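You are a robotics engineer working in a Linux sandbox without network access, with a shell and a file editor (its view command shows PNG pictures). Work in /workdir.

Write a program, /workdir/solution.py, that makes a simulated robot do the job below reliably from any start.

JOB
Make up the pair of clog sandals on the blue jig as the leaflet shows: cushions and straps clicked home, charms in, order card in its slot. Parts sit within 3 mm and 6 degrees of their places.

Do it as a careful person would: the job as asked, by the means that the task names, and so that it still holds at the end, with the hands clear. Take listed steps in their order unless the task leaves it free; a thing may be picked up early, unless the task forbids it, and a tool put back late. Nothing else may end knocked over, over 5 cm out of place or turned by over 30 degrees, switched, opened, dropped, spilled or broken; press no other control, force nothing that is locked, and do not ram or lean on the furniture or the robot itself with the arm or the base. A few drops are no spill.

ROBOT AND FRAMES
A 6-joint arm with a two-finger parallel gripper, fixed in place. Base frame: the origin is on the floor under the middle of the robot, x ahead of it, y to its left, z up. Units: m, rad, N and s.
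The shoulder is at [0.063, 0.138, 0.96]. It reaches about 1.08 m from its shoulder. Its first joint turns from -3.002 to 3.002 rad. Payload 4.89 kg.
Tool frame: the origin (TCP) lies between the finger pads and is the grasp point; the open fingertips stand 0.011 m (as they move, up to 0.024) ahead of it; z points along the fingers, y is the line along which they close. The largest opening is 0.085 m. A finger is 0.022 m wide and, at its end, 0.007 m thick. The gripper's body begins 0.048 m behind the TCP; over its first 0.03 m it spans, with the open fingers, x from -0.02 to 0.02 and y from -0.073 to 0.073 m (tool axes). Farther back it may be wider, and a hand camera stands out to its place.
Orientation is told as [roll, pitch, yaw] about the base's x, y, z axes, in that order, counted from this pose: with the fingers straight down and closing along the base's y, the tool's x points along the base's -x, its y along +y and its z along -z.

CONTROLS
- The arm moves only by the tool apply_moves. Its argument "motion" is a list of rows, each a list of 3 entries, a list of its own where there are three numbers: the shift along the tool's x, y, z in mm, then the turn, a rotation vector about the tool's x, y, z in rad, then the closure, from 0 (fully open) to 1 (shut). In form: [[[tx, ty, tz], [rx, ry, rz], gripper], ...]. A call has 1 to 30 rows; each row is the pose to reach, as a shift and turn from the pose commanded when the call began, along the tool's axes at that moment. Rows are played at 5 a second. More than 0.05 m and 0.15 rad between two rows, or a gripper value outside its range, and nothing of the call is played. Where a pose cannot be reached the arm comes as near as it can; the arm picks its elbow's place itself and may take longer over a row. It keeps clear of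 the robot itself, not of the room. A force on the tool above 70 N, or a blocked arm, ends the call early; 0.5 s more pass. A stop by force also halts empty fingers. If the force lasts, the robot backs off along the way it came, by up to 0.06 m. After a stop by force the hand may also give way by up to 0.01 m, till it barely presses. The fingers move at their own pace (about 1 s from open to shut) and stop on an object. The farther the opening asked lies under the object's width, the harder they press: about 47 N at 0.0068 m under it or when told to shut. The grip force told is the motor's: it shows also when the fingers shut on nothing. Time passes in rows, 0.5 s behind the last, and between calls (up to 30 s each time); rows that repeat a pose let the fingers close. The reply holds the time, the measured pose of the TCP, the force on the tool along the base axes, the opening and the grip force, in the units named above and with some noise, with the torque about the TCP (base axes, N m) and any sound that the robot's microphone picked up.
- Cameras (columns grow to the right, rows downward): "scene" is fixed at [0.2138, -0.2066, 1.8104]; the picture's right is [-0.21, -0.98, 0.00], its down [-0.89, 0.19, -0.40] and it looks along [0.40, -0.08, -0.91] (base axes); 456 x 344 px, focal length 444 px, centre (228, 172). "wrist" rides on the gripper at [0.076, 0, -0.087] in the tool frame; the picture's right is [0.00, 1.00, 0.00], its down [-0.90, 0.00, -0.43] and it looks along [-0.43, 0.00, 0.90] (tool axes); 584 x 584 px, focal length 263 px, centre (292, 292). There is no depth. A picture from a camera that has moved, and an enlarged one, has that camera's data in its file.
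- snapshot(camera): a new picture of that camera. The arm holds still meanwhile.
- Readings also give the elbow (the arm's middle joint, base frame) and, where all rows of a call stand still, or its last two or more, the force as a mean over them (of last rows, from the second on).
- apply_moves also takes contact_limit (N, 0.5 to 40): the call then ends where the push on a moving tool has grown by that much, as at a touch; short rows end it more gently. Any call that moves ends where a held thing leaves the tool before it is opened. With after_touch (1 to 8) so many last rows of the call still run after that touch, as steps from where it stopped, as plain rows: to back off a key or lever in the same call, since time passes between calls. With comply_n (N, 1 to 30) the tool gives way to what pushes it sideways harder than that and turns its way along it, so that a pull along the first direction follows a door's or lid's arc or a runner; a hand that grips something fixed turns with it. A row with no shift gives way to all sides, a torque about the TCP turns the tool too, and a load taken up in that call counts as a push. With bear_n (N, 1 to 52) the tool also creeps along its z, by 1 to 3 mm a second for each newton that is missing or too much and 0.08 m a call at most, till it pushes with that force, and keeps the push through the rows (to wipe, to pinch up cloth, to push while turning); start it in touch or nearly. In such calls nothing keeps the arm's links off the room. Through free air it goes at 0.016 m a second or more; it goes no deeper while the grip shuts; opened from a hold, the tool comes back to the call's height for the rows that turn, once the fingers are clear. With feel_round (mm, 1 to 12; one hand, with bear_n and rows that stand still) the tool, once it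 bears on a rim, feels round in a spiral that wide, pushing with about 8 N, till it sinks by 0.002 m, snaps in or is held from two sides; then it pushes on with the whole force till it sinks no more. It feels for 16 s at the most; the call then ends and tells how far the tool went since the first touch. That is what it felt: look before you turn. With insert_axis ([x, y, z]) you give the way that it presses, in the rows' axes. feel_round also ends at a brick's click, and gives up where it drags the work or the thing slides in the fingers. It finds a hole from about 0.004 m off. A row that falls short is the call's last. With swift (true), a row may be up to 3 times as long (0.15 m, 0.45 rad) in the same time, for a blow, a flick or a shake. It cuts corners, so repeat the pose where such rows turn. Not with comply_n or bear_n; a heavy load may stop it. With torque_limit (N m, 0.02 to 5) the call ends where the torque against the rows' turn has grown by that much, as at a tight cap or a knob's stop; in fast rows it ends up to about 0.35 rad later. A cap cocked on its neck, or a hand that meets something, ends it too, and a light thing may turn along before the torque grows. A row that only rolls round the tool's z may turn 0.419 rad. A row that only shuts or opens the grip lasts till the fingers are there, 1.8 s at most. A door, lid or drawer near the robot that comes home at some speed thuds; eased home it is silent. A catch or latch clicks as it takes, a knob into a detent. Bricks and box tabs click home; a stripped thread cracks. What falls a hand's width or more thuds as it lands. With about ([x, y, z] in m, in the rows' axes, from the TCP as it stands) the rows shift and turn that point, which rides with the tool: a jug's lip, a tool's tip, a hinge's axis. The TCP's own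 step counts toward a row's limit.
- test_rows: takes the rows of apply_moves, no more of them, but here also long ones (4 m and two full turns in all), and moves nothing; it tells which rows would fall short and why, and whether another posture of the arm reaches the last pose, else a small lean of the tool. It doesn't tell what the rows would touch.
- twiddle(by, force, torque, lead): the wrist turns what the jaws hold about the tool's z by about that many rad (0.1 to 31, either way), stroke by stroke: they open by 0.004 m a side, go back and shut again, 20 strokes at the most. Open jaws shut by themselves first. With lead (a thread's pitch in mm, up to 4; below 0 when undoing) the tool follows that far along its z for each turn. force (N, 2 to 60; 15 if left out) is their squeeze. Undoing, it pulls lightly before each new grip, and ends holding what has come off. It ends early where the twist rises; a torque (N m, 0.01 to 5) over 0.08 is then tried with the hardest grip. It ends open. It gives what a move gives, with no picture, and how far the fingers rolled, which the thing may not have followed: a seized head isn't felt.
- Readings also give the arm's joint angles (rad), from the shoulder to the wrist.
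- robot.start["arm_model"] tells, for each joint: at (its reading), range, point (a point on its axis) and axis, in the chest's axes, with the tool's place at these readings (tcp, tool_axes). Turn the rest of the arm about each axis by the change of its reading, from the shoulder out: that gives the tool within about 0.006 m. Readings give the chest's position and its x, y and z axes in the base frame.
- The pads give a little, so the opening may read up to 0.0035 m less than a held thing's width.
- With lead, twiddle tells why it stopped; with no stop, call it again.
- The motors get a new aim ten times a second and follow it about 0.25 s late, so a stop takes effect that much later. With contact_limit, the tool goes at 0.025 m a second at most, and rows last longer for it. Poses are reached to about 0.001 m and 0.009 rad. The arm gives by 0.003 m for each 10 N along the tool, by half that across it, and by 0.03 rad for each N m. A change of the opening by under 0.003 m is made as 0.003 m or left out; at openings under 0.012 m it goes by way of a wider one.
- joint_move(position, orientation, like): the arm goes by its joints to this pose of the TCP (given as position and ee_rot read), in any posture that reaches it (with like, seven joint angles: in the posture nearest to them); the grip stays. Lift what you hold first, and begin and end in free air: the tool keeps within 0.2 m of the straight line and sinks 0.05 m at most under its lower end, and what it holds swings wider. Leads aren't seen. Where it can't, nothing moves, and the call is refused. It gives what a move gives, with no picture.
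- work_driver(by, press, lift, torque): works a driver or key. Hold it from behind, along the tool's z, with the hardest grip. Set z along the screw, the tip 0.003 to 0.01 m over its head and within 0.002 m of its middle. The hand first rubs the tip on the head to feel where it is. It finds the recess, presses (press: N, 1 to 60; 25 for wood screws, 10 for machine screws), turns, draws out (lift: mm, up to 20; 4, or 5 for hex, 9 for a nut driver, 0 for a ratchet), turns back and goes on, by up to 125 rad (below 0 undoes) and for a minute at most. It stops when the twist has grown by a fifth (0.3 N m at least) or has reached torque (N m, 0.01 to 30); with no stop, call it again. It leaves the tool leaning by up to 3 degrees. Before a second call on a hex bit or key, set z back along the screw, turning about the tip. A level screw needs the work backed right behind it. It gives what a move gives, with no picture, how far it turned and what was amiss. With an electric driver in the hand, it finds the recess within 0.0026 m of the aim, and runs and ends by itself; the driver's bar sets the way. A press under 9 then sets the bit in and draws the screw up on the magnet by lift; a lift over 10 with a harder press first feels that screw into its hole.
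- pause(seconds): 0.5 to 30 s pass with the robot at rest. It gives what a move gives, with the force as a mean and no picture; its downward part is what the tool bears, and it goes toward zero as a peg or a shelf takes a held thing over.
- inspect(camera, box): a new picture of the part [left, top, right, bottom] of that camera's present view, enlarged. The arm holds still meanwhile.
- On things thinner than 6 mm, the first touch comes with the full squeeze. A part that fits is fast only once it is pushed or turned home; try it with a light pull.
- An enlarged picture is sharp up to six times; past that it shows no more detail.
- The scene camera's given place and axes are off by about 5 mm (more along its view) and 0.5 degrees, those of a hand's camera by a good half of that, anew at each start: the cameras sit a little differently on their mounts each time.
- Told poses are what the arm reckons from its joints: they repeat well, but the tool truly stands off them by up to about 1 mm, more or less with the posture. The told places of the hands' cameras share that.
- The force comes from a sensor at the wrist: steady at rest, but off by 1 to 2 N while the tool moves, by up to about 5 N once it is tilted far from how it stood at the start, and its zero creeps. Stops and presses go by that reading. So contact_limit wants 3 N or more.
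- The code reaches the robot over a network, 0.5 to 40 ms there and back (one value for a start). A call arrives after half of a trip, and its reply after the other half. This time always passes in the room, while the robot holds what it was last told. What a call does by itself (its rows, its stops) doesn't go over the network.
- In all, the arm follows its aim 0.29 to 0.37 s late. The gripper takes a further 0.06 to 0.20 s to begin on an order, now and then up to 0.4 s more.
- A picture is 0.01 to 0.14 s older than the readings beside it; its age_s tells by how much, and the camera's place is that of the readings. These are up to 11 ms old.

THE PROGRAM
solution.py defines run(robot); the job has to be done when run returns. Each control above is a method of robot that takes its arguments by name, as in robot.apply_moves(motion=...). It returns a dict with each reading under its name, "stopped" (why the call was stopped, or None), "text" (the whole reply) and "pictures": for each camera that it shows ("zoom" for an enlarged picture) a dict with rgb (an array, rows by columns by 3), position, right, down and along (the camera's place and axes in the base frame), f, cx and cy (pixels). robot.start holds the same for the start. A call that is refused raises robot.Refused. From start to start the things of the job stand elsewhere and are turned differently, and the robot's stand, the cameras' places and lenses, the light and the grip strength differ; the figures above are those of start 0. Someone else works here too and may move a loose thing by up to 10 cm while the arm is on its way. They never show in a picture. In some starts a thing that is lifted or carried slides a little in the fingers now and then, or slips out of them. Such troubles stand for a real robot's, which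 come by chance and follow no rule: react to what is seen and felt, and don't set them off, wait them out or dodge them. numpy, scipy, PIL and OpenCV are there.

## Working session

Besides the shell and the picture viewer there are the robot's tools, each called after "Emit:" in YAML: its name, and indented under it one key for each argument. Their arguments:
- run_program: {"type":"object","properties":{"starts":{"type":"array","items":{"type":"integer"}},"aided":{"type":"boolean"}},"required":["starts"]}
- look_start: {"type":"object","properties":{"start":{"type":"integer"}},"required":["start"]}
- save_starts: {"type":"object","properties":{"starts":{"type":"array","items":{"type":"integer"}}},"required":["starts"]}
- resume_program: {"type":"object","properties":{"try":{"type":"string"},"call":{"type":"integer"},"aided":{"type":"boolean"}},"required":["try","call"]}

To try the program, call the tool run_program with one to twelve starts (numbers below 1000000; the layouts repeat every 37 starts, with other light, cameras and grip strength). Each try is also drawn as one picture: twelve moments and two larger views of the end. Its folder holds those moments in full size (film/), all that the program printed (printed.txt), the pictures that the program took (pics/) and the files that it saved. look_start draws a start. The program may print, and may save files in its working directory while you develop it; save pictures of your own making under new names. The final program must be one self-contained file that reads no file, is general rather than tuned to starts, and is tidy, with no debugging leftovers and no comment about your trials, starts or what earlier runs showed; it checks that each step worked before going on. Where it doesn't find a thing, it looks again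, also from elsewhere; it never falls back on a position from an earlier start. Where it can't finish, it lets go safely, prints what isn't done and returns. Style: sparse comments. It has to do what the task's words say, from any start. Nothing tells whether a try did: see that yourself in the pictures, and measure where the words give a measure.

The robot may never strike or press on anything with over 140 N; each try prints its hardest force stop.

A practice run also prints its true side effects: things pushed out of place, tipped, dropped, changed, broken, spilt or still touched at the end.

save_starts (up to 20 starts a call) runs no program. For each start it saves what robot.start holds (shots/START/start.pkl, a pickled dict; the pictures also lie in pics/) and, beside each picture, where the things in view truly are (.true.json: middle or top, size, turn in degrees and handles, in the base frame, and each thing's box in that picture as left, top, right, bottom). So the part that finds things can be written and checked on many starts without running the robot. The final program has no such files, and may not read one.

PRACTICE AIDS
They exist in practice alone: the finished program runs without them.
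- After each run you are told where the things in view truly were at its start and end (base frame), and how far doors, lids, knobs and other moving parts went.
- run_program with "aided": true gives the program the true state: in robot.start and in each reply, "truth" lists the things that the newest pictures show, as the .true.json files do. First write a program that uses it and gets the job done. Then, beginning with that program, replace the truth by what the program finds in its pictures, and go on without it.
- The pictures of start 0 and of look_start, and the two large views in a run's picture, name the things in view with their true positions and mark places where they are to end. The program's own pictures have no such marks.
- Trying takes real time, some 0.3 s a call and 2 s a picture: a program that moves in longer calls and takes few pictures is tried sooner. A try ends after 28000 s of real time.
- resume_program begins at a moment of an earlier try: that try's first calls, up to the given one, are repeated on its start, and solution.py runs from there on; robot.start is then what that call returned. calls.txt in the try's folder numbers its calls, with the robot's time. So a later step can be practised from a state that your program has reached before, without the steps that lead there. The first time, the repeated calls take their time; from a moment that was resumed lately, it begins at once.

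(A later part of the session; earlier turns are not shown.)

```bash
cd /workdir/dev && cat plan.py parts.py dbg.py drop.py rep.sh
```

```text
from arm import *
from functools import cache


def patch(x=(0, 0), y=(0, 0), z=(0, 0)):
    return lattice(*(np.linspace(a, b, int(np.clip(b - a + 1, 1, 12))) for a, b in (x, y, z)))


def pinches(kind):
    """Where a part can be held: closing line, width, the faces that the pads can touch, and a cost."""
    if kind is TIP:
        return [(EX, 30, patch(z=(12, 43)), 0), (EY, 54.8, patch(x=(6, 26), z=(0, 8)), 0.6)]
    if kind is HEEL:
        return [(EY, 54.8, patch(x=(4, 26), z=(0, 16)), 0), (EX, 58.5, patch(y=(-6, 6), z=(0, 16)), 0.4),
                (EZ, 16, patch((-20, 22), (-18, 18), (8, 8)), 1)]
    if kind.large:
        side = 1 if kind is LEFT_SOLE else -1
        return [(unit([-0.06 * side, 1, 0]), 56.5, patch((56, 76), (4.5 * side,) * 2, (15, 30)), 0)]
    if kind is CUSHION:
        return [(EY, 41.8, patch(x=(-7, 7), z=(0, 7)), 0), (EX, 50.4, patch(y=(-4, 4), z=(0, 7)), 0.4),
                (EZ, 9, patch((-20, 20), (-16, 16), (4.5, 4.5)), 1)]
    if kind in (TOE_STRAP, INSTEP_STRAP):
        half, top, bulge = (15, 39.4, 26.7) if kind is TOE_STRAP else (12, 49.4, 33.5)
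        return [(EX, 2 * half, patch(y=(-10, 10), z=(top - 3, top)), 0), (EY, 82, patch((-half, half), z=(bulge,) * 2), 0.6),
                (EZ, 3, patch((-half, half), (-10, 10), (top - 1.5,) * 2), 1), (EY, 59.2, patch(x=(-7, 7), z=(0, 7)), 1),
                *((EX, 2 * half, patch(y=(y - 1.5, y + 1.5), z=(bulge - 7, bulge + 7)), 1.5) for y in (-39, 39))]
    if kind.small:
        width, top = (21.6, 15) if kind is DAISY else (18, 16)
        return [(turn(EZ * a) @ EY, width, patch(z=(8, top)), 0) for a in np.arange(8) * np.pi / 8]
    return [(EX, 1.6, patch(y=(-10, 10), z=(24, 45)), 0)]


class Grips:
    """All the ways of holding a kind of part: tool poses in the part's frame, with widths and costs."""

    def __init__(self, kind):
        poses, widths, costs = [], [], []
        for axis, width, faces, cost in pinches(kind):
            tip, centre, found = finger_reach(width), faces.mean(0), []
            first = EZ if abs(axis[2]) < 0.5 else EX
            shifts = lattice([-8, -4, 0, 4, 8], [0], np.arange(-12, 20, 1.5))
            for a in np.radians(np.arange(0, 360, 7.5)):
                z = turn(axis * a) @ first
                R = np.c_[np.cross(axis, z), axis, z]
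                touch, body = ((p - centre) @ R - shifts[:, None] for p in (faces, kind.dust))
                inset = np.stack([6.3 - np.abs(touch[..., 0]), -4.7 - touch[..., 2]])
                depth = 4.7 + np.maximum(inset.min(0), 0) - np.linalg.norm(np.minimum(inset, 0), axis=0)
                cover = np.clip(np.minimum(depth, touch[..., 2] + 34) / 3, 0, 1).mean(1)
                x, y, ahead = np.abs(body[..., 0]), np.abs(body[..., 1]), body[..., 2]
                struck = (y > width / 2 + 1.8) & (x < 12) & (ahead < 1.5) & (y < width / 2 + 22)
                struck |= (ahead < -35) & (x < 22) & (y > width / 2 + 1.8) | (ahead + tip < -44) & (x < 45)
                for shift, share in zip(shifts[~struck.any(1)], cover[~struck.any(1)]):
                    found.append((pose(centre + R @ (shift - tip * EZ), R), share, abs(shift[0]) / 40 + max(shift[2] - 10, 0) / 60))
            best = max(share for _, share, _ in found)
            for G, share, extra in found:
                if share > 0.3 * best:
                    poses += [G, G @ spin(EZ, 180)]
                    widths += [width] * 2
                    costs += [cost + extra + 2 * (1 - share / best) ** 2] * 2
        self.poses, self.widths, self.costs = np.array(poses), np.array(widths), np.array(costs)


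grips_of = cache(Grips)


@cache
def hand_points(shut, opened):
    """Points on the fingertips over their stroke, and on the rest of the gripper with its camera."""
    tips, body = [], []
    outline = [(-11, -18), (-11, -14), (-11, -10), (-11, -7), (-11, -4.7), (-9.6, -1.4), (-6.3, 0), (-2.1, 0)]
    outline = np.r_[outline, np.multiply(outline, [-1, 1])]
    for width in {shut, opened}:
        h, tip = width / 2, finger_reach(width)
        for y in (h + 0.5, h + 3.3, h + 6.55):
            tips += [np.c_[outline[:, 0], np.full(len(outline), s * y), outline[:, 1] + tip] for s in (-1, 1)]
        tips.append(lattice([-8.5, -4, 0, 4, 8.5], [-h - 15, -h - 11, h + 11, h + 15], [tip - 12]))
    for ys, xs, z in (([h + 3, h + 12], [-10, 10], tip - 27), (h + np.array([3, 13, 23, 32]), [-16, 0, 16], tip - 40),
                      (np.linspace(5, 62 + 0.26 * h, 7), [-20, 0, 20], -52), (np.linspace(5, 62 + 0.26 * h, 7), [-20, 20], -66)):
        body.append(lattice(xs, np.r_[ys, np.negative(ys)], [z]))
    body += [level(circle(53, n=24), z) for z in (-82, -97, -112, -127)]
    body.append(lattice(np.linspace(52, 113, 6), [-21, -7, 7, 21], [-74, -100, -135]))
    return np.concatenate(tips), np.concatenate(body)


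class Space:
    """The room that the arm has, as height maps widened for the fingertips, the gripper and the arm's links."""

    def __init__(self, scene, arm, things):
        self.arm, heights = arm, np.maximum(scene.ground, -120)
        for thing in things:
            stamp(heights, thing.kind.shape, thing.T)
        self.heights = heights
        self.maps = [cv2.dilate(heights, cv2.getStructuringElement(cv2.MORPH_ELLIPSE, (5, 5))),
                     cv2.dilate(heights, np.ones((15, 15))) + 3]
        self.arm_floor = np.maximum(cv2.dilate(heights, np.ones((49, 49))) + 64, cv2.dilate(heights, np.ones((91, 91))) + 48)
        self.airway = np.maximum(self.maps[1], 46)
        self.roomy = cv2.dilate(heights, cv2.getStructuringElement(cv2.MORPH_ELLIPSE, (11, 11)))

    def over(self, heights, poses, points):
        spots = points @ poses[:, :3, :3].transpose(0, 2, 1) + poses[:, None, :3, 3]
        return (spots[..., 2] - height_at(heights, spots)).min(1)

    def clearance(self, poses, shut, opened, least=-np.inf, leeway=0.0):
        """How far each tool pose could sink before anything touches; -inf where it is out of reach."""
        ok, links = self.arm.links(poses, leeway)
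        gap = np.where(ok, (links[..., 2] - height_at(self.arm_floor, links)).min(1), -np.inf)
        for heights, points in zip(self.maps, hand_points(round(shut), round(opened))):
            live = np.nonzero(gap > least)[0]
            gap[live] = np.minimum(gap[live], self.over(heights, poses[live], points))
        return gap

    def path_clear(self, path, widths, load, margin):
        poses = np.array(path)
        poses = np.concatenate([poses, (poses[1:] * 2 + poses[:-1]) / 3, (poses[1:] + poses[:-1] * 2) / 3])
        if self.clearance(poses, *widths, leeway=1).min() < margin:
            return False
        points = hand_points(*map(round, widths))[0]
        return self.over(self.airway, poses, points if load is None else np.r_[points, load]).min() >= margin


def opening_for(width, gap):
    return np.minimum(width + 2 * gap, FULL_OPEN)


def backed(poses, distance):
    return poses @ pose(-distance * EZ)


def slant(poses):
    return np.degrees(np.arccos(np.clip(-poses[..., 2, 2], -1, 1)))


BACK_OFF, STEEPEST = 45.0, 72.0


class Plan:
    def __init__(self, grip, width, gap, place, cost, staged):
        self.grip, self.width, self.gap, self.place, self.cost, self.staged = grip, width, gap, place, cost, staged


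def pick_costs(space, kind, T):
    """For every grip, the cost of taking the part at T with it (inf where it can't) and the gap beside each finger."""
    grips = grips_of(kind)
    poses = T @ grips.poses
    costs, gaps = np.full(len(poses), np.inf), np.zeros(len(poses))
    usable = (slant(poses) < STEEPEST) & (np.abs(poses[:, 2, 1]) < 0.55)
    for width in np.unique(grips.widths):
        for gap, extra in ((6, 0), (3, 0.5)):
            i = np.nonzero(usable & (grips.widths == width) & np.isinf(costs))[0]
            opened = opening_for(width, gap)
            for back in (0, 12, BACK_OFF):
                i = i[space.clearance(backed(poses[i], back), opened if back else width, opened, 1) > 1.2]
            i = i[space.arm.links(pose(25 * EZ) @ poses[i])[0]]
            snug = space.over(space.roomy, poses[i], hand_points(round(width), round(opened))[0])
            costs[i] = grips.costs[i] + extra + 0.6 * np.clip(1 - snug / 2.5, 0, 1) + (slant(poses[i]) / 60) ** 2 + 4 * poses[i, 2, 1] ** 2
            gaps[i] = gap
    return costs, gaps


def best_place(space, kind, costs, gaps, places, slack, staged=False):
    """The cheapest of those grips that can also bring the part to one of the places, or to within slack over it."""
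    grips, best = grips_of(kind), None
    for place in places:
        i = np.nonzero(costs < (best.cost if best else np.inf))[0]
        i = i[slant(place @ grips.poses[i]) < STEEPEST]
        for width in np.unique(grips.widths[i]):
            k = i[grips.widths[i] == width]
            poses = place @ grips.poses[k]
            short = np.maximum(1.2 - space.clearance(poses, width, opening_for(width, 3), -slack), 0)
            total = costs[k] + (slant(poses) / 50) ** 2 + 0.35 * np.minimum(short, 9) + 8 * poses[:, 2, 1] ** 2
            total += 0.3 * np.maximum(np.abs(space.arm.roll(poses)) - 2.5, 0) / 0.5
            total[(short > slack) | ~space.arm.links(pose(70 * EZ) @ poses)[0]] = np.inf
            j = total.argmin()
            if total[j] < (best.cost if best else np.inf):
                best = Plan(grips.poses[k[j]], width, gaps[k[j]], place, total[j], staged)
                best.short = short[j]  #dbg
    return best
from models import *


def leaning(axis, degrees, count):
    """Directions at that angle from the axis, evenly round it."""
    across = unit(np.cross(axis, [0.0, 1.0, 0.0] if abs(axis[1]) < 0.9 else EX))
    return [turn(axis * 2 * np.pi * i / count) @ turn(across * np.radians(degrees)) @ axis for i in range(count)]


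def tipped(R, up):
    """R turned the shortest way so that its own direction `up` points up."""
    axis = np.cross(R @ up, EZ)
    return turn(unit(axis if np.linalg.norm(axis) > 1e-6 else EX) * np.radians(angle(R @ up, EZ))) @ R


class Kind:
    """A kind of part: its shape, the paints that betray it, and the ways up in which it can lie on a flat top."""

    def __init__(self, name, shape, count, paints, ups, lean=0):
        self.name, self.shape, self.count, self.paints, self.ups = name, shape, count, paints, unit(ups)
        low, high = shape.vertices.min(0), shape.vertices.max(0)
        self.middle, self.size = (low + high) / 2, np.linalg.norm(high - low)
        self.small, self.large = self.size < 40, self.size > 150
        self.dust = shape.dust(2 if self.small else 6 if self.large else 3)
        self.telling = (YELLOW, GOLD) if self.small else paints[:1]
        self.least = 8 if self.small else 2000 if self.large else 60
        self.reaches = (2.5, 1.5, 1) if self.small else (12, 8, 5, 3, 2, 1.2) if self.large else (5, 3, 2, 1.2)
        yaws = 12 if self.small else 90 if self.large else 30
        ups = list(self.ups) + (leaning(self.ups[0], lean, 4) if lean else [])
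        self.lies = [turn(EZ * 2 * np.pi * i / yaws) @ tipped(np.eye(3), up) for up in ups for i in range(yaws)]

    def stances(self, R):
        """The ways of lying on a flat top that come near this orientation."""
        ups = self.ups
        if self.small:
            ups = ups @ turn(-EZ * np.arctan2(R[2, 1], R[2, 0]))
        elif self.name.endswith('strap'):
            ups = np.r_[ups, [-EX]]
        return [tipped(R, up) for up in ups if angle(R @ up, EZ) < 38]


def charm_ups(*tilts):
    return [turn(EY * np.radians(tilt)) @ EZ for tilt in tilts]


TIP = Kind('heel tip', tip_shape(), 2, (BLACK, STEEL), [EZ, -EX, (0, 1, -0.65), (0, -1, -0.65)], 15)
HEEL = Kind('heel', heel_shape(), 2, (BROWN,), [EZ, -EX, EY], 15)
LEFT_SOLE = Kind('left sole', sole_shape(1), 1, (TAN,), [EZ])
RIGHT_SOLE = Kind('right sole', sole_shape(-1), 1, (TAN,), [EZ])
CUSHION = Kind('cushion', cushion_shape(), 2, (CREAM,), [EZ], 20)
TOE_STRAP = Kind('toe strap', strap_shape(TOE_ARCH, 15, 9.7, (-13.5, 13.5), RED), 2, (RED, BLACK), [EX, EZ, -EZ], 18)
INSTEP_STRAP = Kind('instep strap', strap_shape(INSTEP_ARCH, 12, 7.65, (0,), LEATHER), 2, (LEATHER, BLACK), [EX, EZ, -EZ], 18)
DAISY = Kind('daisy', daisy_shape(), 4, (WHITE, YELLOW, GOLD), charm_ups(0, 43, 90, 160, 180))
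STUD = Kind('stud', stud_shape(), 2, (GOLD,), charm_ups(0, 48, 90, 160, 180))
CARD = Kind('order card', card_shape(), 1, (KHAKI,), [EX])
JIG_KIND = Kind('jig', jig_shape(True), 1, (BLUE,), [EZ])
KINDS = [LEFT_SOLE, RIGHT_SOLE, TOE_STRAP, TIP, CUSHION, HEEL, INSTEP_STRAP, CARD, DAISY, STUD]
import pickle, time, sys, re
LOG = open('log.txt', 'w')
STATE = {'n': 0, 'calls': 0, 't0': time.process_time()}


def fmt(x):
    if isinstance(x, np.ndarray):
        if x.shape == (4, 4):
            return fmt(x[:3, 3]) + 'r' + fmt(np.degrees(rotvec(x)))
        return '[' + ' '.join('%.1f' % v for v in x.ravel()) + ']'
    return '%.2f' % x if isinstance(x, (float, np.floating)) else str(x)


def log(*a):
    print('c%d' % STATE['calls'], *map(fmt, a), file=LOG, flush=True)


def keep(name, views, things):
    STATE['n'] += 1
    data = [dict(jpg=cv2.imencode('.jpg', v.rgb, [1, 96])[1], f=v.f, cx=v.centre[0] + .5, cy=v.centre[1] + .5, T=v.T, tool=v.tool, width=v.width) for v in views]
    SHOTS.append((STATE['n'], name, data, [(t.kind.name, t.T, t.score) for t in things]))
    log('   shot', STATE['n'], name, *['%s %.2f' % (t.kind.name, t.score) for t in things[:2]])


SHOTS = []


class Spy:
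    def __init__(self, robot):
        self.robot = robot

    def __getattr__(self, name):
        f = getattr(self.robot, name)
        if name in ('start', 'Refused'):
            return f

        def call(**k):
            STATE['calls'] += 1
            r = f(**k)
            print('c%d' % STATE['calls'], name, {a: b for a, b in k.items() if a != 'motion'}, len(k.get('motion', [])), re.sub(r'(joint angles|elbow|chest position|chest axes|joints allow)[^|]*\|? ?', '', r['text'].replace('\n', ' | '))[:700], file=TEXT, flush=True)
            return r
        return call


TEXT = open('text.txt', 'w')
plain_run = run


def audit(robot):
    job = STATE['job']
    hand = job.hand
    if 'truth' not in robot.start:
        return
    jig = Thing(JIG_KIND, np.eye(4))
    job.refit(jig, [hand.look(jig.points(), 5)], doubt=1.5)
    seen = {}
    for box in ([0, 0, 292, 584], [292, 0, 584, 584]):
        r = robot.inspect(camera='wrist', box=box)
        for t in r['truth'] if isinstance(r['truth'], list) else r['truth']['things']:
            seen[t['name'], tuple(t['centre'])] = t
    for step in job.steps:
        b = step.base
        T = step.seat
        while b.base:
            T, b = b.seat @ T, b.base
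        want = apply(jig.T @ T, step.kind.middle)
        key = step.kind.name.split()[-1] if not step.kind.small else step.kind.name
        key = {'heel': 'clog heel', 'strap': step.kind.name}.get(key, key)
        c = [(np.linalg.norm(apply(hand.base, np.array(t['centre']) * 1000) - want), i, t) for i, t in enumerate(seen.values()) if key in t['name']]
        if c:
            d, _, t = min(c)
            log('AUDIT', step.name, apply(hand.base, np.array(t['centre']) * 1000) - want, 'yaw', t['yaw'] + np.degrees(rotvec(hand.base)[2]), 'tilt', t['tilt'])
        else:
            log('AUDIT', step.name, 'unseen')


def run(robot):
    try:
        plain_run(Spy(robot))
        audit(robot)
    finally:
        job = STATE.get('job')
        log('cpu', time.process_time() - STATE['t0'])
        extra = job and dict(base=job.hand.base, mount=job.hand.mount, shoulder=job.hand.arm.shoulder, board=job.scene.board, richness=job.scene.richness, leaflet=job.scene.fixed[-1][1])
        pickle.dump((extra, SHOTS), open('shots.pkl', 'wb'))

DROP = 0.4
plain_play = Hand.play


def dropping_play(self, poses, width=None, **options):
    job = STATE.get('job')
    if job and 'rng' not in STATE:
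        STATE['rng'] = np.random.default_rng(int(self.robot.start['pictures']['wrist']['rgb'].sum()) + SEED)
    rng = STATE.get('rng')
    step = job and job.held and (job.undone() or [None])[0]
    done = STATE.setdefault('drops', {})
    if step and job.held.kind is not CARD and len(poses) >= 5 and not options and poses[0] is not poses[1] and poses[-1][2, 3] > 30 \
            and len(poses) < 60 and np.linalg.norm((poses[-1] - self.aim)[:2, 3]) > 40 and self.holds() and rng.random() < (DROP, 0.1, 0)[done.get(step.name, 0)]:
        k = int(rng.integers(1, len(poses)))
        k = max(k, int(rng.integers(1, len(poses))))
        done[step.name] = done.get(step.name, 0) + 1
        if k > 20:
            stopped = plain_play(self, poses[:k - 3])
            if stopped:
                return stopped
            poses, k = poses[k - 3:], 3
        back = inv(self.aim)
        rows = [[(back @ T)[:3, 3].tolist(), rotvec(back @ T).tolist(), float(np.clip(1 - (self.asked if i < k else self.width + 8) / FULL_OPEN, 0, 1))]
                for i, T in enumerate((poses + poses[-1:] * 3)[:k + 3])]
        self.read(self.robot.apply_moves(motion=rows))
        self.aim = self.T
        self.rest(1.0)
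        plain_play(self, [self.aim] * 2)
        log('DROPPED', job.held.kind.name, apply(self.T, job.held.middle), 'holds', self.holds())
        return 'injected drop'
    return plain_play(self, poses, width, **options)


Hand.play = dropping_play
SEED = 1
#!/bin/bash
# usage: rep.sh 017  -> short report per start
for d in /workdir/runs/$1_start*; do
  echo "## $(basename $d) calls $(tail -1 $d/log.txt | cut -d' ' -f1) $(cat $d/printed.txt | tr '\n' ' ' | cut -c1-${2:-160})"
  awk '/ == /{name=$3" "$4" "$5} /TROUBLE|UNDONE|DROPPED|drag/{print "   "name" | "$0}' $d/log.txt | cut -c1-130
done
```

```bash
cd /workdir/dev && cat scene.py
```

```text
from vision import *
from scipy.optimize import linprog

# For each paint, against the board: mean brightness, redness and yellowness (as logarithms), their spreads,
# and how redness follows brightness and yellowness follows both.
COLOURS = {
    BLACK: (-0.98, -0.07, -0.21, 0.185, 0.03, 0.032, -0.04, -0.06, 0.96),
    BROWN: (-0.51, 0.12, -0.06, 0.224, 0.044, 0.044, -0.19, -0.27, 1.27),
    TAN: (-0.31, 0.19, 0.27, 0.138, 0.022, 0.053, -0.02, -0.08, 1),
    CREAM: (0.29, -0.09, -0.16, 0.109, 0.024, 0.021, -0.01, -0.02, 0.27),
    RED: (-0.71, 0.67, -0.02, 0.345, 0.155, 0.077, -0.17, -0.29, -0.21),
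    LEATHER: (-0.92, 0.29, 0.23, 0.379, 0.069, 0.088, -0.2, -0.23, 1.38),
    WHITE: (0.33, -0.14, -0.26, 0.164, 0.021, 0.024, -0.07, -0.1, 0.8),
    YELLOW: (0, 0, 0.52, 0.151, 0.027, 0.157, -0.1, -1.07, 4.38),
    GOLD: (-0.41, 0.07, 0.57, 0.384, 0.051, 0.151, -0.24, -0.82, 1.98),
    STEEL: (-0.7, -0.02, -0.09, 0.667, 0.053, 0.051, -0.06, -0.06, 1.98),
    KHAKI: (-0.18, -0.02, 0.09, 0.264, 0.046, 0.05, -0.24, -0.23, 0.25),
    SHADE: (-0.34, 0, -0.01, 0.302, 0.025, 0.031, -0.15, -0.27, 0.99),
    BLUE: (-0.36, -0.22, -0.44, 0.138, 0.023, 0.024, 0.04, 0.06, 0.57),
    PINE: (0.01, -0.01, -0.01, 0.162, 0.018, 0.028, -0.07, -0.11, 0.89),
    OAK: (-0.14, 0.08, 0.04, 0.204, 0.026, 0.048, -0.16, -0.29, 1.45),
    GREY: (0.26, -0.16, -0.28, 0.124, 0.013, 0.019, -0.01, -0.02, 0.01),
    FLOOR: (-0.5, -0.01, -0.03, 0.174, 0.025, 0.034, -0.06, -0.11, 0.88)}
MAP_CORNER, MAP_SIZE = np.array([-420.0, -800.0]), (1000, 1560)
JIG, LEAFLET = jig_shape(False), leaflet_shape()


def tints(view):
    log = np.log(cv2.GaussianBlur(view.rgb.astype(np.float32), (0, 0), 1.0) + 8)
    return np.stack([log.mean(2), log[..., 0] - log[..., 1], log[..., 1] - log[..., 2]])


def likeness(tint, paint):
    light, red, yellow, s_light, s_red, s_yellow, red_by_light, yellow_by_light, yellow_by_red = COLOURS[paint]
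    a = tint[0] - light
    b = tint[1] - red - red_by_light * a
    c = tint[2] - yellow - yellow_by_light * a - yellow_by_red * b
    t = 1 / (1 + ((a / s_light) ** 2 + (b / s_red) ** 2 + (c / s_yellow) ** 2) / 5)
    return (t * t) ** 2 / (s_light * s_red * s_yellow)


def stamp(heights, shape, T):
    """Raise a height map of 1 mm cells to the shape's upper side."""
    triangles = apply(T, shape.triangles) - np.r_[MAP_CORNER, 0]
    normals = unit(shape.normals @ T[:3, :3].T)
    for t, n in zip(triangles[normals[:, 2] > 0.02], normals[normals[:, 2] > 0.02]):
        x0, y0 = np.maximum(np.floor(t.min(0)[:2]), 0).astype(int)
        x1, y1 = np.minimum(np.ceil(t.max(0)[:2]) + 1, heights.shape).astype(int)
        if x1 > x0 and y1 > y0:
            inside = np.zeros((x1 - x0, y1 - y0), np.uint8)
            cv2.fillConvexPoly(inside, np.int32((t[:, 1::-1] - [y0, x0]) * 16), 1, 8, 4)
            x, y = np.ogrid[x0:x1, y0:y1]
            z = np.clip(t[0, 2] - (n[0] * (x - t[0, 0]) + n[1] * (y - t[0, 1])) / n[2], t[:, 2].min(), t[:, 2].max())
            np.maximum(heights[x0:x1, y0:y1], z, out=heights[x0:x1, y0:y1], where=inside > 0, casting='unsafe')
    return heights


def height_at(heights, points):
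    x, y = (np.clip(np.rint(points[..., i] - MAP_CORNER[i]), 0, heights.shape[i] - 1).astype(int) for i in (0, 1))
    return heights[x, y]


class Thing:
    def __init__(self, kind, T, score=0.0):
        self.kind, self.T, self.score, self.doubted = kind, T, score, False

    @property
    def middle(self):
        return apply(self.T, self.kind.middle)

    def points(self):
        return apply(self.T, self.kind.shape.vertices)


class Scene:
    """What stands on the bench, in the jig's frame: fixed things, parts already fitted, and loose parts."""

    def __init__(self):
        self.fixed, self.fitted, self.loose, self.phantoms = [], [], [], []
        self.bare = np.full(MAP_SIZE, -200, np.float32)
        self.seats = []
        self.board, self.richness = None, 1.0
        for shape in bench_shapes() + [JIG_KIND.shape]:
            self.fix(shape, np.eye(4))

    def fix(self, shape, T):
        self.fixed.append((shape, T))
        stamp(self.bare, shape, T)
        self.set_fitted(self.fitted)

    def set_fitted(self, things):
        self.fitted, self.ground = things, self.bare.copy()
        for thing in things:
            stamp(self.ground, thing.kind.shape, thing.T)

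    def backdrop(self, view):
        """The paint that each pixel would show with no loose part about."""
        paints = np.full(view.rgb.shape[:2], FLOOR, np.uint8)
        for shape, T in self.fixed + [(thing.kind.shape, thing.T) for thing in self.fitted]:
            draw(paints, shape, T, view)
        for shape, T in view.blockers:
            draw(paints, shape, T, view, paint=OTHER)
        return paints

    def learn_light(self, views):
        pairs = [(tints(view), self.backdrop(view)) for view in views]
        self.board, table = (np.median(np.concatenate([tint[:, paints == paint] for tint, paints in pairs], 1), 1)
                             for paint in (PINE, GREY))
        self.richness = float(np.clip(np.linalg.norm((self.board - table)[1:]) / 0.32, 0.6, 1.5))

    def weigh(self, view):
        """Give the view, for each paint, the log odds that a pixel shows it rather than the backdrop."""
        paints = self.backdrop(view)
        tint = (tints(view) - self.board[:, None, None]) / np.float32([1, self.richness, self.richness])[:, None, None]
        known = np.isin(paints, (PINE, GREY, BLUE))
        if known.mean() > 0.2:
            usual = np.array([COLOURS.get(paint, [0])[0] for paint in range(OTHER + 1)])
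            tint[0] -= 0.7 * np.percentile(tint[0][known] - usual[paints[known]], 60)
        like = {paint: likeness(tint, paint) for paint in COLOURS}
        anything = sum(like[paint] for paint in range(BLUE)) / BLUE
        backdrop, blur = np.zeros_like(anything), np.ones((5, 5), np.uint8)
        for paint in np.unique(paints):
            near = cv2.dilate(np.uint8(paints == paint), blur) > 0
            np.maximum(backdrop, like[paint] if paint != OTHER else anything * 4, out=backdrop, where=near)
        rest = 0.85 * backdrop + 0.15 * anything + 0.5
        view.odds = [np.float16(np.clip(np.log((like[paint] + 0.1) / rest), -3, 3 * (paints != OTHER))) for paint in range(BLUE)]
        view.searchable = (cv2.dilate(np.uint8(paints != FLOOR), np.ones((25, 25), np.uint8)) > 0) & (paints != OTHER)
        return view

    def gaps(self, kind, T):
        """The part's surface points and their heights over what is fixed under them."""
        points = apply(T, kind.dust)
        under = np.min([height_at(self.ground, points + d) for d in (EX, -EX, EY, -EY)], 0)
        return points, points[:, 2] - np.maximum(under, TABLE)

    def rest(self, kind, T):
        return pose(T[:3, 3] - EZ * self.gaps(kind, T)[1].min(), T[:3, :3])

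    def lay(self, kind, T):
        """Where the part comes to rest from T under its own weight."""
        for _ in range(5):
            points, gaps = self.gaps(kind, T)
            centre = apply(T, kind.shape.centroid)
            arms = points - centre
            near = gaps < gaps.min() + 0.12 * kind.size
            rows = np.c_[np.ones(len(arms)), arms[:, 1], -arms[:, 0]][near]
            dz, rx, ry = linprog([1, 0, 0], -rows, gaps[near], bounds=[(None, None), (-0.1, 0.1), (-0.1, 0.1)]).x
            T = pose(centre + dz * EZ, turn([rx, ry, 0])) @ pose(-centre) @ T
            if np.hypot(rx, ry) < 0.01:
                break
        return T

    def neighbours(self, kind, T):
        middle = apply(T, kind.middle)
        return [(thing.kind.shape, thing.T) for thing in self.loose + self.fitted if thing.T is not T
                and np.linalg.norm(thing.middle - middle) < (thing.kind.size + kind.size) / 2 + 15]

    def spot_at(self, view, pixel, height):
        """The point that shows at that pixel, if it is that high over what is fixed."""
        return view.on_plane(pixel, height + max(height_at(self.ground, view.on_plane(pixel, height)), TABLE))

    def guesses(self, kind, view, pixel, reach, count=3):
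        """The poses whose silhouettes match the picture best near that pixel."""
        spot = self.spot_at(view, pixel, 10)
        zoom = min(1.0, np.clip(55 / kind.size, 0.55, 1.6) / view.scale(spot))
        half = np.abs(view.project(spot + 0.5 * kind.size * np.r_[np.eye(3), -np.eye(3)]) - pixel).max() * 1.15
        side, pad = int(2 * half * zoom) + 2, int(reach * zoom) + 1
        corner = pixel - side / 2 / zoom
        warp = np.float32([[zoom, 0, 0], [0, zoom, 0]])
        warp[:, 2] = (0.5 - corner) * zoom - 0.5 + pad

        def cut(image, outside):
            return cv2.warpAffine(cv2.GaussianBlur(np.float32(image), (0, 0), 0.6 / zoom), warp, (side + 2 * pad,) * 2, borderValue=outside)

        odds = [cut(view.odds[kind.paints[0]], -0.3), cut(np.max([view.odds[paint] for paint in kind.paints[1:] or kind.paints], 0), -0.3)]
        field = [0.5 * cv2.GaussianBlur(layer, (0, 0), 0.8) for layer in edge_field(cut(view.tone, 0))]
        found = []
        for R in kind.lies:
            T = pose(spot - R @ kind.middle, R)
            canvas = draw(np.full((side, side), OTHER, np.uint8), kind.shape, T, view, corner, zoom)
            masks = [np.float32(canvas == kind.paints[0]), np.float32(np.isin(canvas, kind.paints[1:]))]
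            outline = outline_field(np.float32(canvas != OTHER))
            score = cv2.matchTemplate(np.dstack(odds + field), np.dstack(masks + [12 * e for e in outline]), cv2.TM_CCORR)
            _, best, _, at = cv2.minMaxLoc(score)
            found.append((best, R, pixel + (np.array(at) - pad) / zoom))
        poses = []
        for _, R, at in sorted(found, key=lambda f: -f[0]):
            if len(poses) < count and all(angle(R[:, 2], P[:3, 2]) > 25 or (not kind.small and angle(R[:, 1], P[:3, 1]) > 25) for P in poses):
                middle = spot
                for _ in range(3):
                    T = self.rest(kind, pose(middle - R @ kind.middle, R))
                    middle = view.on_plane(at, apply(T, kind.middle)[2])
                poses.append(pose(middle - R @ kind.middle, R))
        return poses

    def judge(self, kind, T, views, others):
        """How well a pose explains the pictures, by its edges and its colours; 1 is about perfect."""
        edges, seen = agreement(kind.shape, T, views, 200, self.fixed[2:7] + others)
        colour = []
        for view in views:
            scale = view.scale(T[:3, 3])
            pixels = view.project(apply(T, kind.shape.vertices))
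            low = np.maximum(pixels.min(0) - 8 * scale, 0).astype(int)
            high = np.minimum(pixels.max(0) + 8 * scale, view.rgb.shape[1::-1]).astype(int)
            window = np.s_[low[1]:high[1], low[0]:high[0]]
            canvas = np.full(np.maximum(high - low, 0)[::-1], FLOOR, np.uint8)
            if canvas.size == 0:
                continue
            for shape, To in others:
                draw(canvas, shape, To, view, low, paint=OTHER)
            draw(canvas, kind.shape, T, view, low)
            away = cv2.distanceTransform(np.uint8(canvas >= FLOOR), cv2.DIST_L2, 3)
            ring = (canvas == FLOOR) & (away > max(1.5, 0.7 * scale)) & (away < 7 * scale)
            total = area = 0
            for paint in kind.paints:
                signs, weight = np.tanh(np.float32(view.odds[paint][window]) / 2), 4 if kind is DAISY and paint != WHITE else 1
                total, area = total + weight * signs[canvas == paint].sum(), area + weight * (canvas == paint).sum()
            total -= (np.max([view.odds[paint][window][ring] for paint in (kind.paints if kind.small else kind.telling)], 0) > 1.5).sum()
            colour.append(total / max(area, 1))
        return 0.7 * edges + 0.4 * np.mean(colour or [0]) - 0.5 * max(0, 0.3 - seen)

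    def at_seat(self, kind, T):
        """Whether the part stands upright where it is being fitted."""
        return T[2, 2] > 0.98 and any(other is kind and np.linalg.norm((T - seat)[:2, 3]) < 4 for other, seat in self.seats)

    def settle(self, kind, T, views, reaches=None):
        """A part near that pose, fitted to those of the pictures that show it; one at rest is preferred."""
        views = [view for view in views if view.contains(view.project(apply(T, kind.middle)), 8)]
        if not views:
            return Thing(kind, T, -1)
        others, reaches = self.neighbours(kind, T), reaches or kind.reaches
        if kind is HEEL and T[2, 2] < 0:
            T = T @ pose(16 * EZ) @ spin(EX, 180)

        def fit(T, reaches, height, tilt):
            spread = np.array([10, 10, height, tilt, tilt, 0.5])
            return refine(kind.shape, T, views, reaches, spread, 200, self.fixed[2:7] + others).T

        free = fit(T, reaches, *((6, 0.3) if len(views) > 1 else (1, 0.1)))
        afloat = np.clip(abs(self.gaps(kind, free)[1].min()) - 3, 0, 15) * (kind is not CARD and not self.at_seat(kind, free))
        found = [Thing(kind, free, self.judge(kind, free, views, others) - 0.04 - 0.02 * afloat)]
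        if found[0].score < 0.25:
            return found[0]
        middle, tried = apply(free, kind.middle), []
        for R in kind.stances(free[:3, :3]) + [free[:3, :3]] * (not kind.small):
            T = self.lay(kind, pose(middle - R @ kind.middle, R))
            if all(angle(T[2, :3], P[2, :3]) > 2 for P in tried):
                tried.append(T)
                T = fit(self.lay(kind, fit(T, reaches[-3:-1], 0.05, 0.003)), reaches[-1:], 0.2, 0.005)
                found.append(Thing(kind, T, self.judge(kind, T, views, others)))
        return max(found, key=lambda thing: thing.score)

    def identify(self, kind, view, pixel, reach, views):
        poses = self.guesses(kind, view, pixel, reach, 4 if kind.small else 3)
        if kind is DAISY:
            poses += [T @ spin(EZ, 22.5) for T in poses]
        return max((self.settle(kind, T, views) for T in poses), key=lambda thing: thing.score)

    def unexplained(self, kind, view):
        """Where the picture shows the kind's paints though no known part lies there."""
        mask = np.uint8((np.max([view.odds[paint] for paint in kind.telling], 0) > 1.2) & view.searchable)
        known = np.zeros_like(mask)
        for thing in self.loose:
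            draw(known, thing.kind.shape, thing.T, view, paint=1)
        scale = view.scale(view.on_plane(np.array(mask.shape) / 2, 0))
        grow = np.ones((2 * int(2.5 * scale) + 1,) * 2, np.uint8)
        mask = cv2.morphologyEx(mask, cv2.MORPH_OPEN, np.ones((max(2, int(1.5 * scale)),) * 2)) & (1 - cv2.dilate(known, grow))
        return cv2.morphologyEx(mask, cv2.MORPH_CLOSE, grow), scale

    def seeds(self, kind, view):
        """The unexplained patches: middle pixel, extent, area and scale."""
        mask, scale = self.unexplained(kind, view)
        stats = cv2.connectedComponentsWithStats(mask)[2]
        return [(s[:2] + s[2:4] / 2, s[2:4].max() / scale, s[4] / scale ** 2, scale) for s in stats[1:] if s[4] > kind.least * scale ** 2]

    def tumbled(self, kind, spot, views):
        """A part that lies near the spot in any way at all, as after a fall. Poses are bred to cover its paint in the pictures."""
        dice, sights = np.random.default_rng(0), []
        points = dice.permutation(kind.dust)[:150] - kind.middle
        for view in views:
            mask, scale = self.unexplained(kind, view)[0], view.scale(spot)
            pixels = np.argwhere(mask)[:, ::-1] - view.project(spot)
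            pixels = pixels[np.linalg.norm(pixels, axis=1) < 0.65 * kind.size * scale]
            if len(pixels) > kind.least * scale ** 2:
                away = cv2.distanceTransform(1 - mask, cv2.DIST_L2, 3) / scale
                sights.append((view, scale, away, np.float32(dice.choice(pixels, 50) / scale)))
        if not sights:
            return Thing(kind, pose(spot), -1)

        def misfit(R, middles):
            if len(R) > 400:
                return np.r_[misfit(R[:400], middles[:400]), misfit(R[400:], middles[400:])]
            spots = points @ R.as_matrix().transpose(0, 2, 1) + middles[:, None]
            gaps = spots[..., 2] - np.maximum(height_at(self.ground, spots), TABLE)
            cost = np.clip(-gaps - 2, 0, 8).mean(1) + 0.15 * np.clip(gaps.min(1) - 2, 0, 20)
            for view, scale, away, paint in sights:
                pixels = view.project(spots)
                flat = np.float32(pixels - view.project(spot)) / np.float32(scale)
                apart = ((flat ** 2).sum(2)[..., None] - 2 * flat @ paint.T).min(1) + (paint ** 2).sum(1)
                cost += (0.6 * np.minimum(sample(away, pixels), 5).mean(1) + np.sqrt(np.clip(apart, 1, 144)).mean(1)) / len(sights)
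            return cost

        R = Rotation.from_quat(dice.normal(size=(4000, 4)))
        middles = spot + dice.normal(size=(4000, 3)) * [4, 4, 8]
        keen = misfit(R, middles).argsort()[:200]
        R, middles = R[keen], middles[keen]
        for reach in np.geomspace(7, 0.8, 16):
            family = np.repeat(np.arange(len(R)), 10)
            steps = dice.normal(size=(len(family), 6)) * reach * (np.arange(len(family)) % 10 > 0)[:, None]
            R, middles = Rotation.from_rotvec(steps[:, 3:] * 2.5 / kind.size) * R[family], middles[family] + steps[:, :3] * 0.7
            cost = misfit(R, middles).reshape(-1, 10)
            keen = (np.arange(len(cost)) * 10 + cost.argmin(1))[cost.min(1).argsort()[:int(0.9 * len(cost))]]
            R, middles = R[keen], middles[keen]
        poses = []
        for turned, middle in zip(R.as_matrix(), middles):
            if len(poses) < 8 and all((turned * T[:3, :3]).sum() < 2.95 for T in poses):
                poses.append(pose(middle - turned @ kind.middle, turned))
        return max((self.settle(kind, T, views) for T in poses), key=lambda thing: thing.score)

    def missing(self, kind):
        return kind.count - sum(thing.kind is kind for thing in self.loose + self.fitted)

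    def admit(self, thing):
        """Take a find as a loose part, unless it is a known one or has proved false before."""
        def same(other):
            return other.kind.small == thing.kind.small and np.linalg.norm(other.middle - thing.middle) < (12 if thing.kind.small else 20)

        refuted = sum(other.kind is thing.kind and same(other) for other in self.phantoms)
        known = self.loose + [other for other in self.fitted if other.kind is thing.kind]
        if any(map(same, known)) or refuted > (thing.score > SURE):
            return False
        self.loose.append(thing)
        return True

    def review(self, views):
        """Bring the loose parts up to date with these pictures."""
        for thing in list(self.loose):
            hiding = self.fixed[2:] + self.neighbours(thing.kind, thing.T)
            showing = [view for view in views if agreement(thing.kind.shape, thing.T, [view], 100, hiding)[1] > 0.45]
            if showing:
                found = self.settle(thing.kind, thing.T, showing)
                if found.score < (SURE + LIKELY) / 2:
                    self.loose.remove(thing)
                elif np.linalg.norm(found.middle - thing.middle) > 2:
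                    thing.T = found.T
        self.search(views)

    def search(self, views, kinds=KINDS):
        """Add the loose parts that show in these pictures."""
        doubtful = []
        for kind in kinds:
            tried = []
            for other, seat in self.seats + [(CARD, CARD_RACK)]:
                if other is kind and self.missing(kind) > 0:
                    doubtful.append(self.settle(kind, seat, views))
                    if doubtful[-1].score > SURE:
                        self.admit(doubtful.pop())
            while self.missing(kind) > 0:
                seeds = [(view, *seed) for view in views for seed in self.seeds(kind, view)]
                seeds = [s for s in seeds if not any(s[0] is v and np.linalg.norm(s[1] - p) < 3 for v, p in tried)]
                seeds.sort(key=lambda s: -min(s[3], 6 * kind.least) * (1.5 - np.abs(s[1] / len(s[0].rgb) * 2 - 1).max()))
                for view, pixel, extent, area, scale in seeds[:14 - len(tried)]:
                    tried.append((view, pixel))
                    best = self.identify(kind, view, pixel, (abs(kind.size - extent) / 2 + 4) * scale, views)
                    if best.score > SURE and self.admit(best):
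                        break
                    doubtful.append(best)
                else:
                    break
            for view, pixel in tried[:3]:
                if self.missing(kind) > 0 and not kind.small:
                    doubtful.append(self.tumbled(kind, self.spot_at(view, pixel, 20), views))
                    if doubtful[-1].score > SURE:
                        self.admit(doubtful.pop())
        for thing in sorted(doubtful, key=lambda thing: -thing.score):
            if thing.score > LIKELY and self.missing(thing.kind) > 0:
                self.admit(thing)


SURE, LIKELY = 0.68, 0.42


def edge_field(tone):
    """Edge strength, levelled off, times the cosine and sine of twice the edge's direction."""
    root = np.sqrt(np.maximum(tone, 0))
    dx, dy = (cv2.Sobel(root, cv2.CV_32F, *d, scale=1 / 8) for d in ((1, 0), (0, 1)))
    xx, yy, xy = ((a * b).sum(2) for a, b in ((dx, dx), (dy, dy), (dx, dy)))
    norm = xx + yy + 0.03 ** 2
    return [(xx - yy) / norm, 2 * xy / norm]


def outline_field(mask):
    dx, dy = (cv2.Sobel(mask, cv2.CV_32F, *d, scale=1 / 8) for d in ((1, 0), (0, 1)))
    norm = np.sqrt(dx * dx + dy * dy) + 1e-6
    return [(dx * dx - dy * dy) / norm, 2 * dx * dy / norm]


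def find_leaflet(view):
    """The leaflet's stand, from the pattern of its twelve pictures."""
    face = pose(-3 * EZ) @ spin(EY, -60)
    cells = [(x, y, 0) for x in (40, 128, 215) for y in (-150, -50, 50, 150)]
    dark = np.concatenate([np.add(cells, d) for d in ((0, 0, 0), (-12, 0, 0), (0, -22, 0), (0, 22, 0))])
    light = np.concatenate([np.add(cells, d) for d in ((-24, -40, 0), (-24, 40, 0), (24, -42, 0), (24, 42, 0))])
    grey = cv2.GaussianBlur(view.rgb.mean(2).astype(np.float32), (0, 0), 1.5)
    x, y = np.meshgrid(np.arange(180, 290, 5), np.arange(-130, 131, 5))
    shifts = level(np.c_[x.ravel(), y.ravel()], 0)
    best = []
    for yaw in range(-16, 17, 2):
        a, b = (sample(grey, view.project(shifts[:, None] + apply(spin(EZ, yaw) @ face, p))) for p in (light, dark))
        score = np.tanh((a - b) / 40).mean(1)
        best.append((score.max(), pose(shifts[score.argmax()]) @ spin(EZ, yaw)))
    score, T = max(best, key=lambda b: b[0])
    return refine(LEAFLET, T, [view], (6, 4), np.array([4, 4, 1e-3, 1e-4, 1e-4, 0.02])).T if score > 0.4 else None
```

```bash
cd /workdir && cat dev/models.py && sed -n '/^c89[0-9]/,/^c920/p' runs/024_start49/log.txt | head -60
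```

```text
from geom import *

BLACK, BROWN, TAN, CREAM, RED, LEATHER, WHITE, YELLOW, GOLD, STEEL, KHAKI, SHADE, BLUE, PINE, OAK, GREY, FLOOR, OTHER = range(18)

HEEL_SIDE = np.array([(-29.2, 7.2), (-27.3, 11.6), (-24.2, 15.7), (-20.2, 19.1), (-15.1, 22.1), (-9.1, 24.8),
                      (-2, 26.4), (4, 27.0), (29.3, 27.7)])
CUSHION_SIDE = np.array([(25.2, 3.5), (24.2, 8.8), (22.2, 13.3), (19.2, 16.8), (14.2, 19.6), (7, 20.9)])
# Along the right sole: x, the two sides' y, top and bottom.
SOLE_SECTIONS = np.array([
    (-30.3, -2.3, 2.3, 40, 24), (-28, -10.4, 10.4, 40, 24), (-24, -15.6, 15.6, 40, 24), (-18, -20, 20, 40, 24),
    (-10, -23.8, 23.8, 40, 24), (0, -26, 26, 40, 24), (15, -27.3, 27, 40, 24), (30, -29.1, 27.3, 39.6, 24),
    (45, -30.3, 25.9, 38.1, 23), (60, -31.7, 23.6, 33.1, 17.2), (75, -33.4, 23.4, 26.8, 9.4),
    (90, -35.2, 26.3, 22.4, 3.2), (105, -36.3, 30.6, 22, 0), (120, -37.5, 36.2, 22, 0), (135, -37.9, 39.8, 22, 0),
    (150, -36.3, 40, 22, 0), (165, -32.7, 39.2, 22, 0), (178, -27.2, 36.8, 22, 0), (189, -20.3, 33.1, 22, 0),
    (197, -13, 27.8, 22, 1), (203, -4.3, 22.8, 22, 2), (206.6, 3.6, 15.6, 22, 2)])
TOE_SLOTS, INSTEP_SLOTS = (160.8, 3.5, 10.5), (112.7, -3.3, 8.5)
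TOE_ARCH = [(22, 39.4), (28.8, 39.1), (35.4, 36.9), (39.7, 32.3), (41, 26.7), (40.2, 21.4), (37.7, 16.6),
            (34.2, 12.2), (29.2, 8.8)]
INSTEP_ARCH = [(22, 49.4), (28.6, 49.1), (35.1, 46.5), (39.6, 40.7), (41, 33.5), (40.3, 26.6), (38.3, 20.3),
               (35.1, 14.6), (29.8, 9.4)]
TABLE, JIG_TOP, POCKET_X, POCKET_Y, CARD_X = -9.0, 15.0, -98.5, 56.3, 135.0
CARD_RACK = pose([147, -200, 3])


def mirrored(side):
    return np.r_[side * [1, -1], side[::-1]]


def tip_shape():
    shape = Shape().loft([level(mirrored(HEEL_SIDE), z) for z in (0, 8)], BLACK)
    for x in (-12, 12):
        shape.lathe([(3, 8), (3, 43.3), (1.8, 45)], x, n=14, paint=STEEL)
    return shape.done()


def heel_shape():
    shape = Shape().loft([level(mirrored(HEEL_SIDE), z) for z in (0, 16)], BROWN)
    for x in (-12, 12):
        shape.mark(level(circle(3.52, x), 16)).mark(level(circle(3.52, x), 0), -EZ)
    return shape.done()


def sole_shape(side):
    shape = Shape().loft([[(x, -side * a, low), (x, -side * b, low), (x, -side * b, top), (x, -side * a, top)]
                          for x, a, b, top, low in SOLE_SECTIONS], TAN)
    for x in (-12, 12):
        shape.mark(level(circle(3.4, x), 40))
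    for x, y, half in (TOE_SLOTS, INSTEP_SLOTS):
        for y in (-side * y - 28, -side * y + 28):
            shape.mark(level(rectangle(x - half, x + half, y - 2.2, y + 2.2), 22))
    return shape.done()


def cushion_shape(stretch=(1, 1)):
    outline = mirrored(np.r_[CUSHION_SIDE, CUSHION_SIDE[::-1] * [-1, 1]]) * stretch
    shape = Shape().loft([level(outline, z) for z in (0, 7.3)], SHADE)
    return shape.loft([level(outline * k, z) for k, z in ((0.995, 7.3), (0.96, 8.4), (0.9, 9))], CREAM).done()


def strap_shape(arch, half, tab, holes, paint):
    arch = np.array(arch)
    path = np.r_[arch[::-1] * [-1, 1], arch]
    steps = unit(np.diff(path, axis=0))
    inward = unit(np.r_[steps[:1], steps] + np.r_[steps, steps[-1:]])[:, ::-1] * [1, -1]
    shape = Shape().loft([[(-half, *o), (half, *o), (half, *i), (-half, *i)]
                          for o, i in zip(path, path + 3.05 * inward)], paint)
    for y in (-28, 28):
        shape.box(-tab, tab, y - 1.6, y + 1.6, 0, 10.6, BLACK)
    for y in holes:
        shape.mark(level(circle(2.97, 0, y), arch[0, 1])).mark(level(circle(2.97, 0, y), arch[0, 1] - 3), -EZ)
    return shape.done()


def stem(shape):
    return shape.lathe([(1.6, 0), (2.6, 1.5), (2.6, 8)], n=14, paint=GOLD).done()


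def daisy_shape():
    petals = circle(1, n=48) * np.tile([10.8, 10.58, 10.1, 9.38, 10.1, 10.58], 8)[:, None]
    shape = Shape().loft([level(petals * k, z) for k, z in ((1, 8.4), (1, 15.27), (0.869, 16.73))], WHITE)
    return stem(shape.lathe([(4.44, 16.73), (4.02, 18.62), (2.22, 19.53)], n=16, paint=YELLOW))


def stud_shape():
    return stem(Shape().lathe([(9.02, 8), (9.02, 16.1), (6.97, 19.55), (3, 21.1)], n=28, paint=GOLD))


def card_shape():
    return Shape().box(-0.8, 0.8, -25, 25, 0, 45, KHAKI).done()


def jig_shape(pockets):
    shape = Shape().loft([level(rectangle(i - 149.7, 149.7 - i, i - 119.7, 119.7 - i), z)
                          for i, z in ((0.4, 0), (0, 0.4), (0, 14.3), (0.4, 14.7))], BLUE)
    shape.box(CARD_X - 10.8, CARD_X + 10.8, -31.9, 31.9, 14.7, 28.7, BLUE)
    shape.mark(level(rectangle(CARD_X - 1.4, CARD_X + 1.4, -25.7, 25.7), 28.7))
    shape.mark(level([(25.5, 66.4), (54.7, 66.4), (54.7, 59.9), (30.6, 59.9), (30.6, 44.2), (25.5, 44.2)], 14.7))
    shape.mark(level([(36, -50.3), (25.5, -50.3), (25.5, -44), (54.7, -44), (54.7, -58)], 14.7), closed=False)
    x0, x1 = POCKET_X - 30.1, POCKET_X + 30.1
    for y in (-POCKET_Y, POCKET_Y) if pockets else ():
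        for bar in ((x0 - 3.8, x1 + 3.8, y - 32.8, y - 29), (x0 - 3.8, x1 + 3.8, y + 29, y + 32.8),
                    (x0 - 3.8, x0, y - 29, y + 29), (x1, x1 + 3.8, y - 29, y + 29)):
            shape.box(*bar, 14.7, 18.8, BLUE)
    return shape.done()


def bench_shapes():
    """The table, the board and what stands fixed on them, in the jig's frame; last comes the neighbours' place."""
    boxes = [(-209.5, 590, -1100, 475, -30, TABLE, GREY), (-179.5, 179.5, -439.7, 439.7, TABLE, 0, PINE),
             (135, 159, -230, -170, 0, 13.8, OAK)]
    for side in (-1, 1):
        boxes.append((8.4, 161.8, side * 410 - 13.7, side * 410 + 13.7, 0, 13.8, OAK))
        boxes.append((-125, -111, side * 200 - 20, side * 200 + 20, 0, 24, OAK))
    boxes += [(x - 15, x + 15, y - 15, y + 15, TABLE, 16, OTHER) for x in (121, 184, 247) for y in (-528, -592, -656)]
    return [Shape().box(*box).done() for box in boxes]


def leaflet_shape():
    shape = Shape().loft([[(0, y, TABLE), (0, y, -3), (150, y, 258), (240, y, TABLE)] for y in (-210.5, 210.5)], OTHER)
    face = spin(EY, -60)
    for y in (-201, -100.5, 0, 100.5, 201):
        shape.mark(apply(face, [(7, y, 0), (270, y, 0)]) - 3 * EZ, face[:3, 2], closed=False)
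    for x in (7, 95, 183, 270):
        shape.mark(apply(face, [(x, -201, 0), (x, 201, 0)]) - 3 * EZ, face[:3, 2], closed=False)
    return shape.done()
c891 in hand 0.86 0.86 [0.1 0.2 0.1] [-0.1 -0.3 -0.6]
c891    shot 251 in hand order card 0.86
c893 refit jig 0.81 0.17 [0.1 -0.1] -0.05 -> [0.2 -0.0] -0.00
c893    shot 252 refit jig 0.81
c896    landed 1 [-0.1 -0.1 -0.1] [-0.1 -0.0 -0.1]
c897    lowered [0.4 0.0 10.2] short 0 [-0.0 0.4 1.1] stopped in row 9: the force on the tool changed by as much a
c898    lowered [0.5 0.0 10.2] short 0 [-0.1 0.5 1.0] stopped in row 5: the force on the tool changed by as much a
c901 in hand 0.86 0.86 [0.1 0.0 0.1] [-0.0 -0.2 -0.1]
c901    shot 253 in hand order card 0.86
c903 refit jig 0.82 0.16 [0.0 -0.1] -0.03 -> [0.2 -0.1] -0.03
c903    shot 254 refit jig 0.82
c907 in hand 0.84 0.84 [0.1 -0.1 0.1] [0.1 -0.4 0.1]
c907    shot 255 in hand order card 0.84
c909 refit jig 0.84 0.16 [0.3 0.2] 0.01 -> [0.6 0.0] -0.02
c909    shot 256 refit jig 0.84
c913 in hand 0.83 0.83 [0.1 -0.0 0.1] [0.0 -0.4 0.0]
c913    shot 257 in hand order card 0.83
c915 refit jig 0.81 0.17 [-0.3 0.2] -0.01 -> [0.3 0.3] -0.03
c915    shot 258 refit jig 0.81
c917 TROUBLE the order card does not go in
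c921 in hand 0.83 0.83 [0.0 0.1 0.1] [-0.1 0.0 -0.1]
c921    shot 259 in hand order card 0.83
c922 set down [0.9 -0.3 21.2]
c929    shot 260 round order card 0.75
c929 missing []
c929 == order card 3
c931 trace jig 0.85 0.64 moved 0.48 -> [0.1 -0.1] -0.05
c931    shot 261 trace jig 0.85
c931 trace left sole 0.76 0.47 moved 0.55 -> [-97.3 55.4] 0.26
c931    shot 262 trace left sole 0.76
c931 trace right sole 0.88 0.49 moved 0.57 -> [-98.2 -55.3] -0.23
c931    shot 263 trace right sole 0.88
c935    shot 264 examine order card 0.71
c935 examined order card 0.71 [104.0 -198.9 0.3]r[0.5 65.3 -0.7] tilt 65.35 moved [-2.0 0.5 -1.7]
c938 drag [0.0 26.0 0.0] touch [-0.1 0.0 -3.3]
c940    dragged [0.3 24.9 -3.6] [-0.4 -1.4 3.2]
c945    shot 265 round order card 0.82
c945 missing []
c945 == order card 4
c947 trace jig 0.89 0.59 moved 0.35 -> [0.4 -0.0] -0.02
c947    shot 266 trace jig 0.89
c947 trace left sole 0.86 0.47 moved 0.37 -> [-97.1 55.7] 0.23
c947    shot 267 trace left sole 0.86
c947 trace right sole 0.80 0.42 moved 0.38 -> [-97.6 -55.5] -0.06
c947    shot 268 trace right sole 0.80
c951    shot 269 examine order card 0.77
c951 examined order card 0.77 [143.7 -176.1 19.9]r[-150.4 1.1 97.2] tilt 114.25 moved [-0.1 -0.0 -0.4]
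c953 drag [-9.9 -24.0 0.0] touch [0.5 -0.1 -4.4]
c955    dragged [-9.3 -24.3 -6.0] [-0.4 1.2 0.3]
c960    shot 270 round order card 0.80
c960 missing []
c960 == order card 5
c962 trace jig 0.87 0.58 moved 0.57 -> [0.6 -0.2] -0.02
c962    shot 271 trace jig 0.87
c962 trace left sole 0.87 0.48 moved 0.62 -> [-96.9 55.5] 0.23
c962    shot 272 trace left sole 0.87
c962 trace right sole 0.82 0.42 moved 0.37 -> [-97.6 -55.7] -0.01
c962    shot 273 trace right sole 0.82
c966    shot 274 examine order card 0.83
c966 examined order card 0.83 [89.0 -189.6 1.7]r[126.8 0.3 125.5] tilt 90.57 moved [0.1 0.5 0.7]
```

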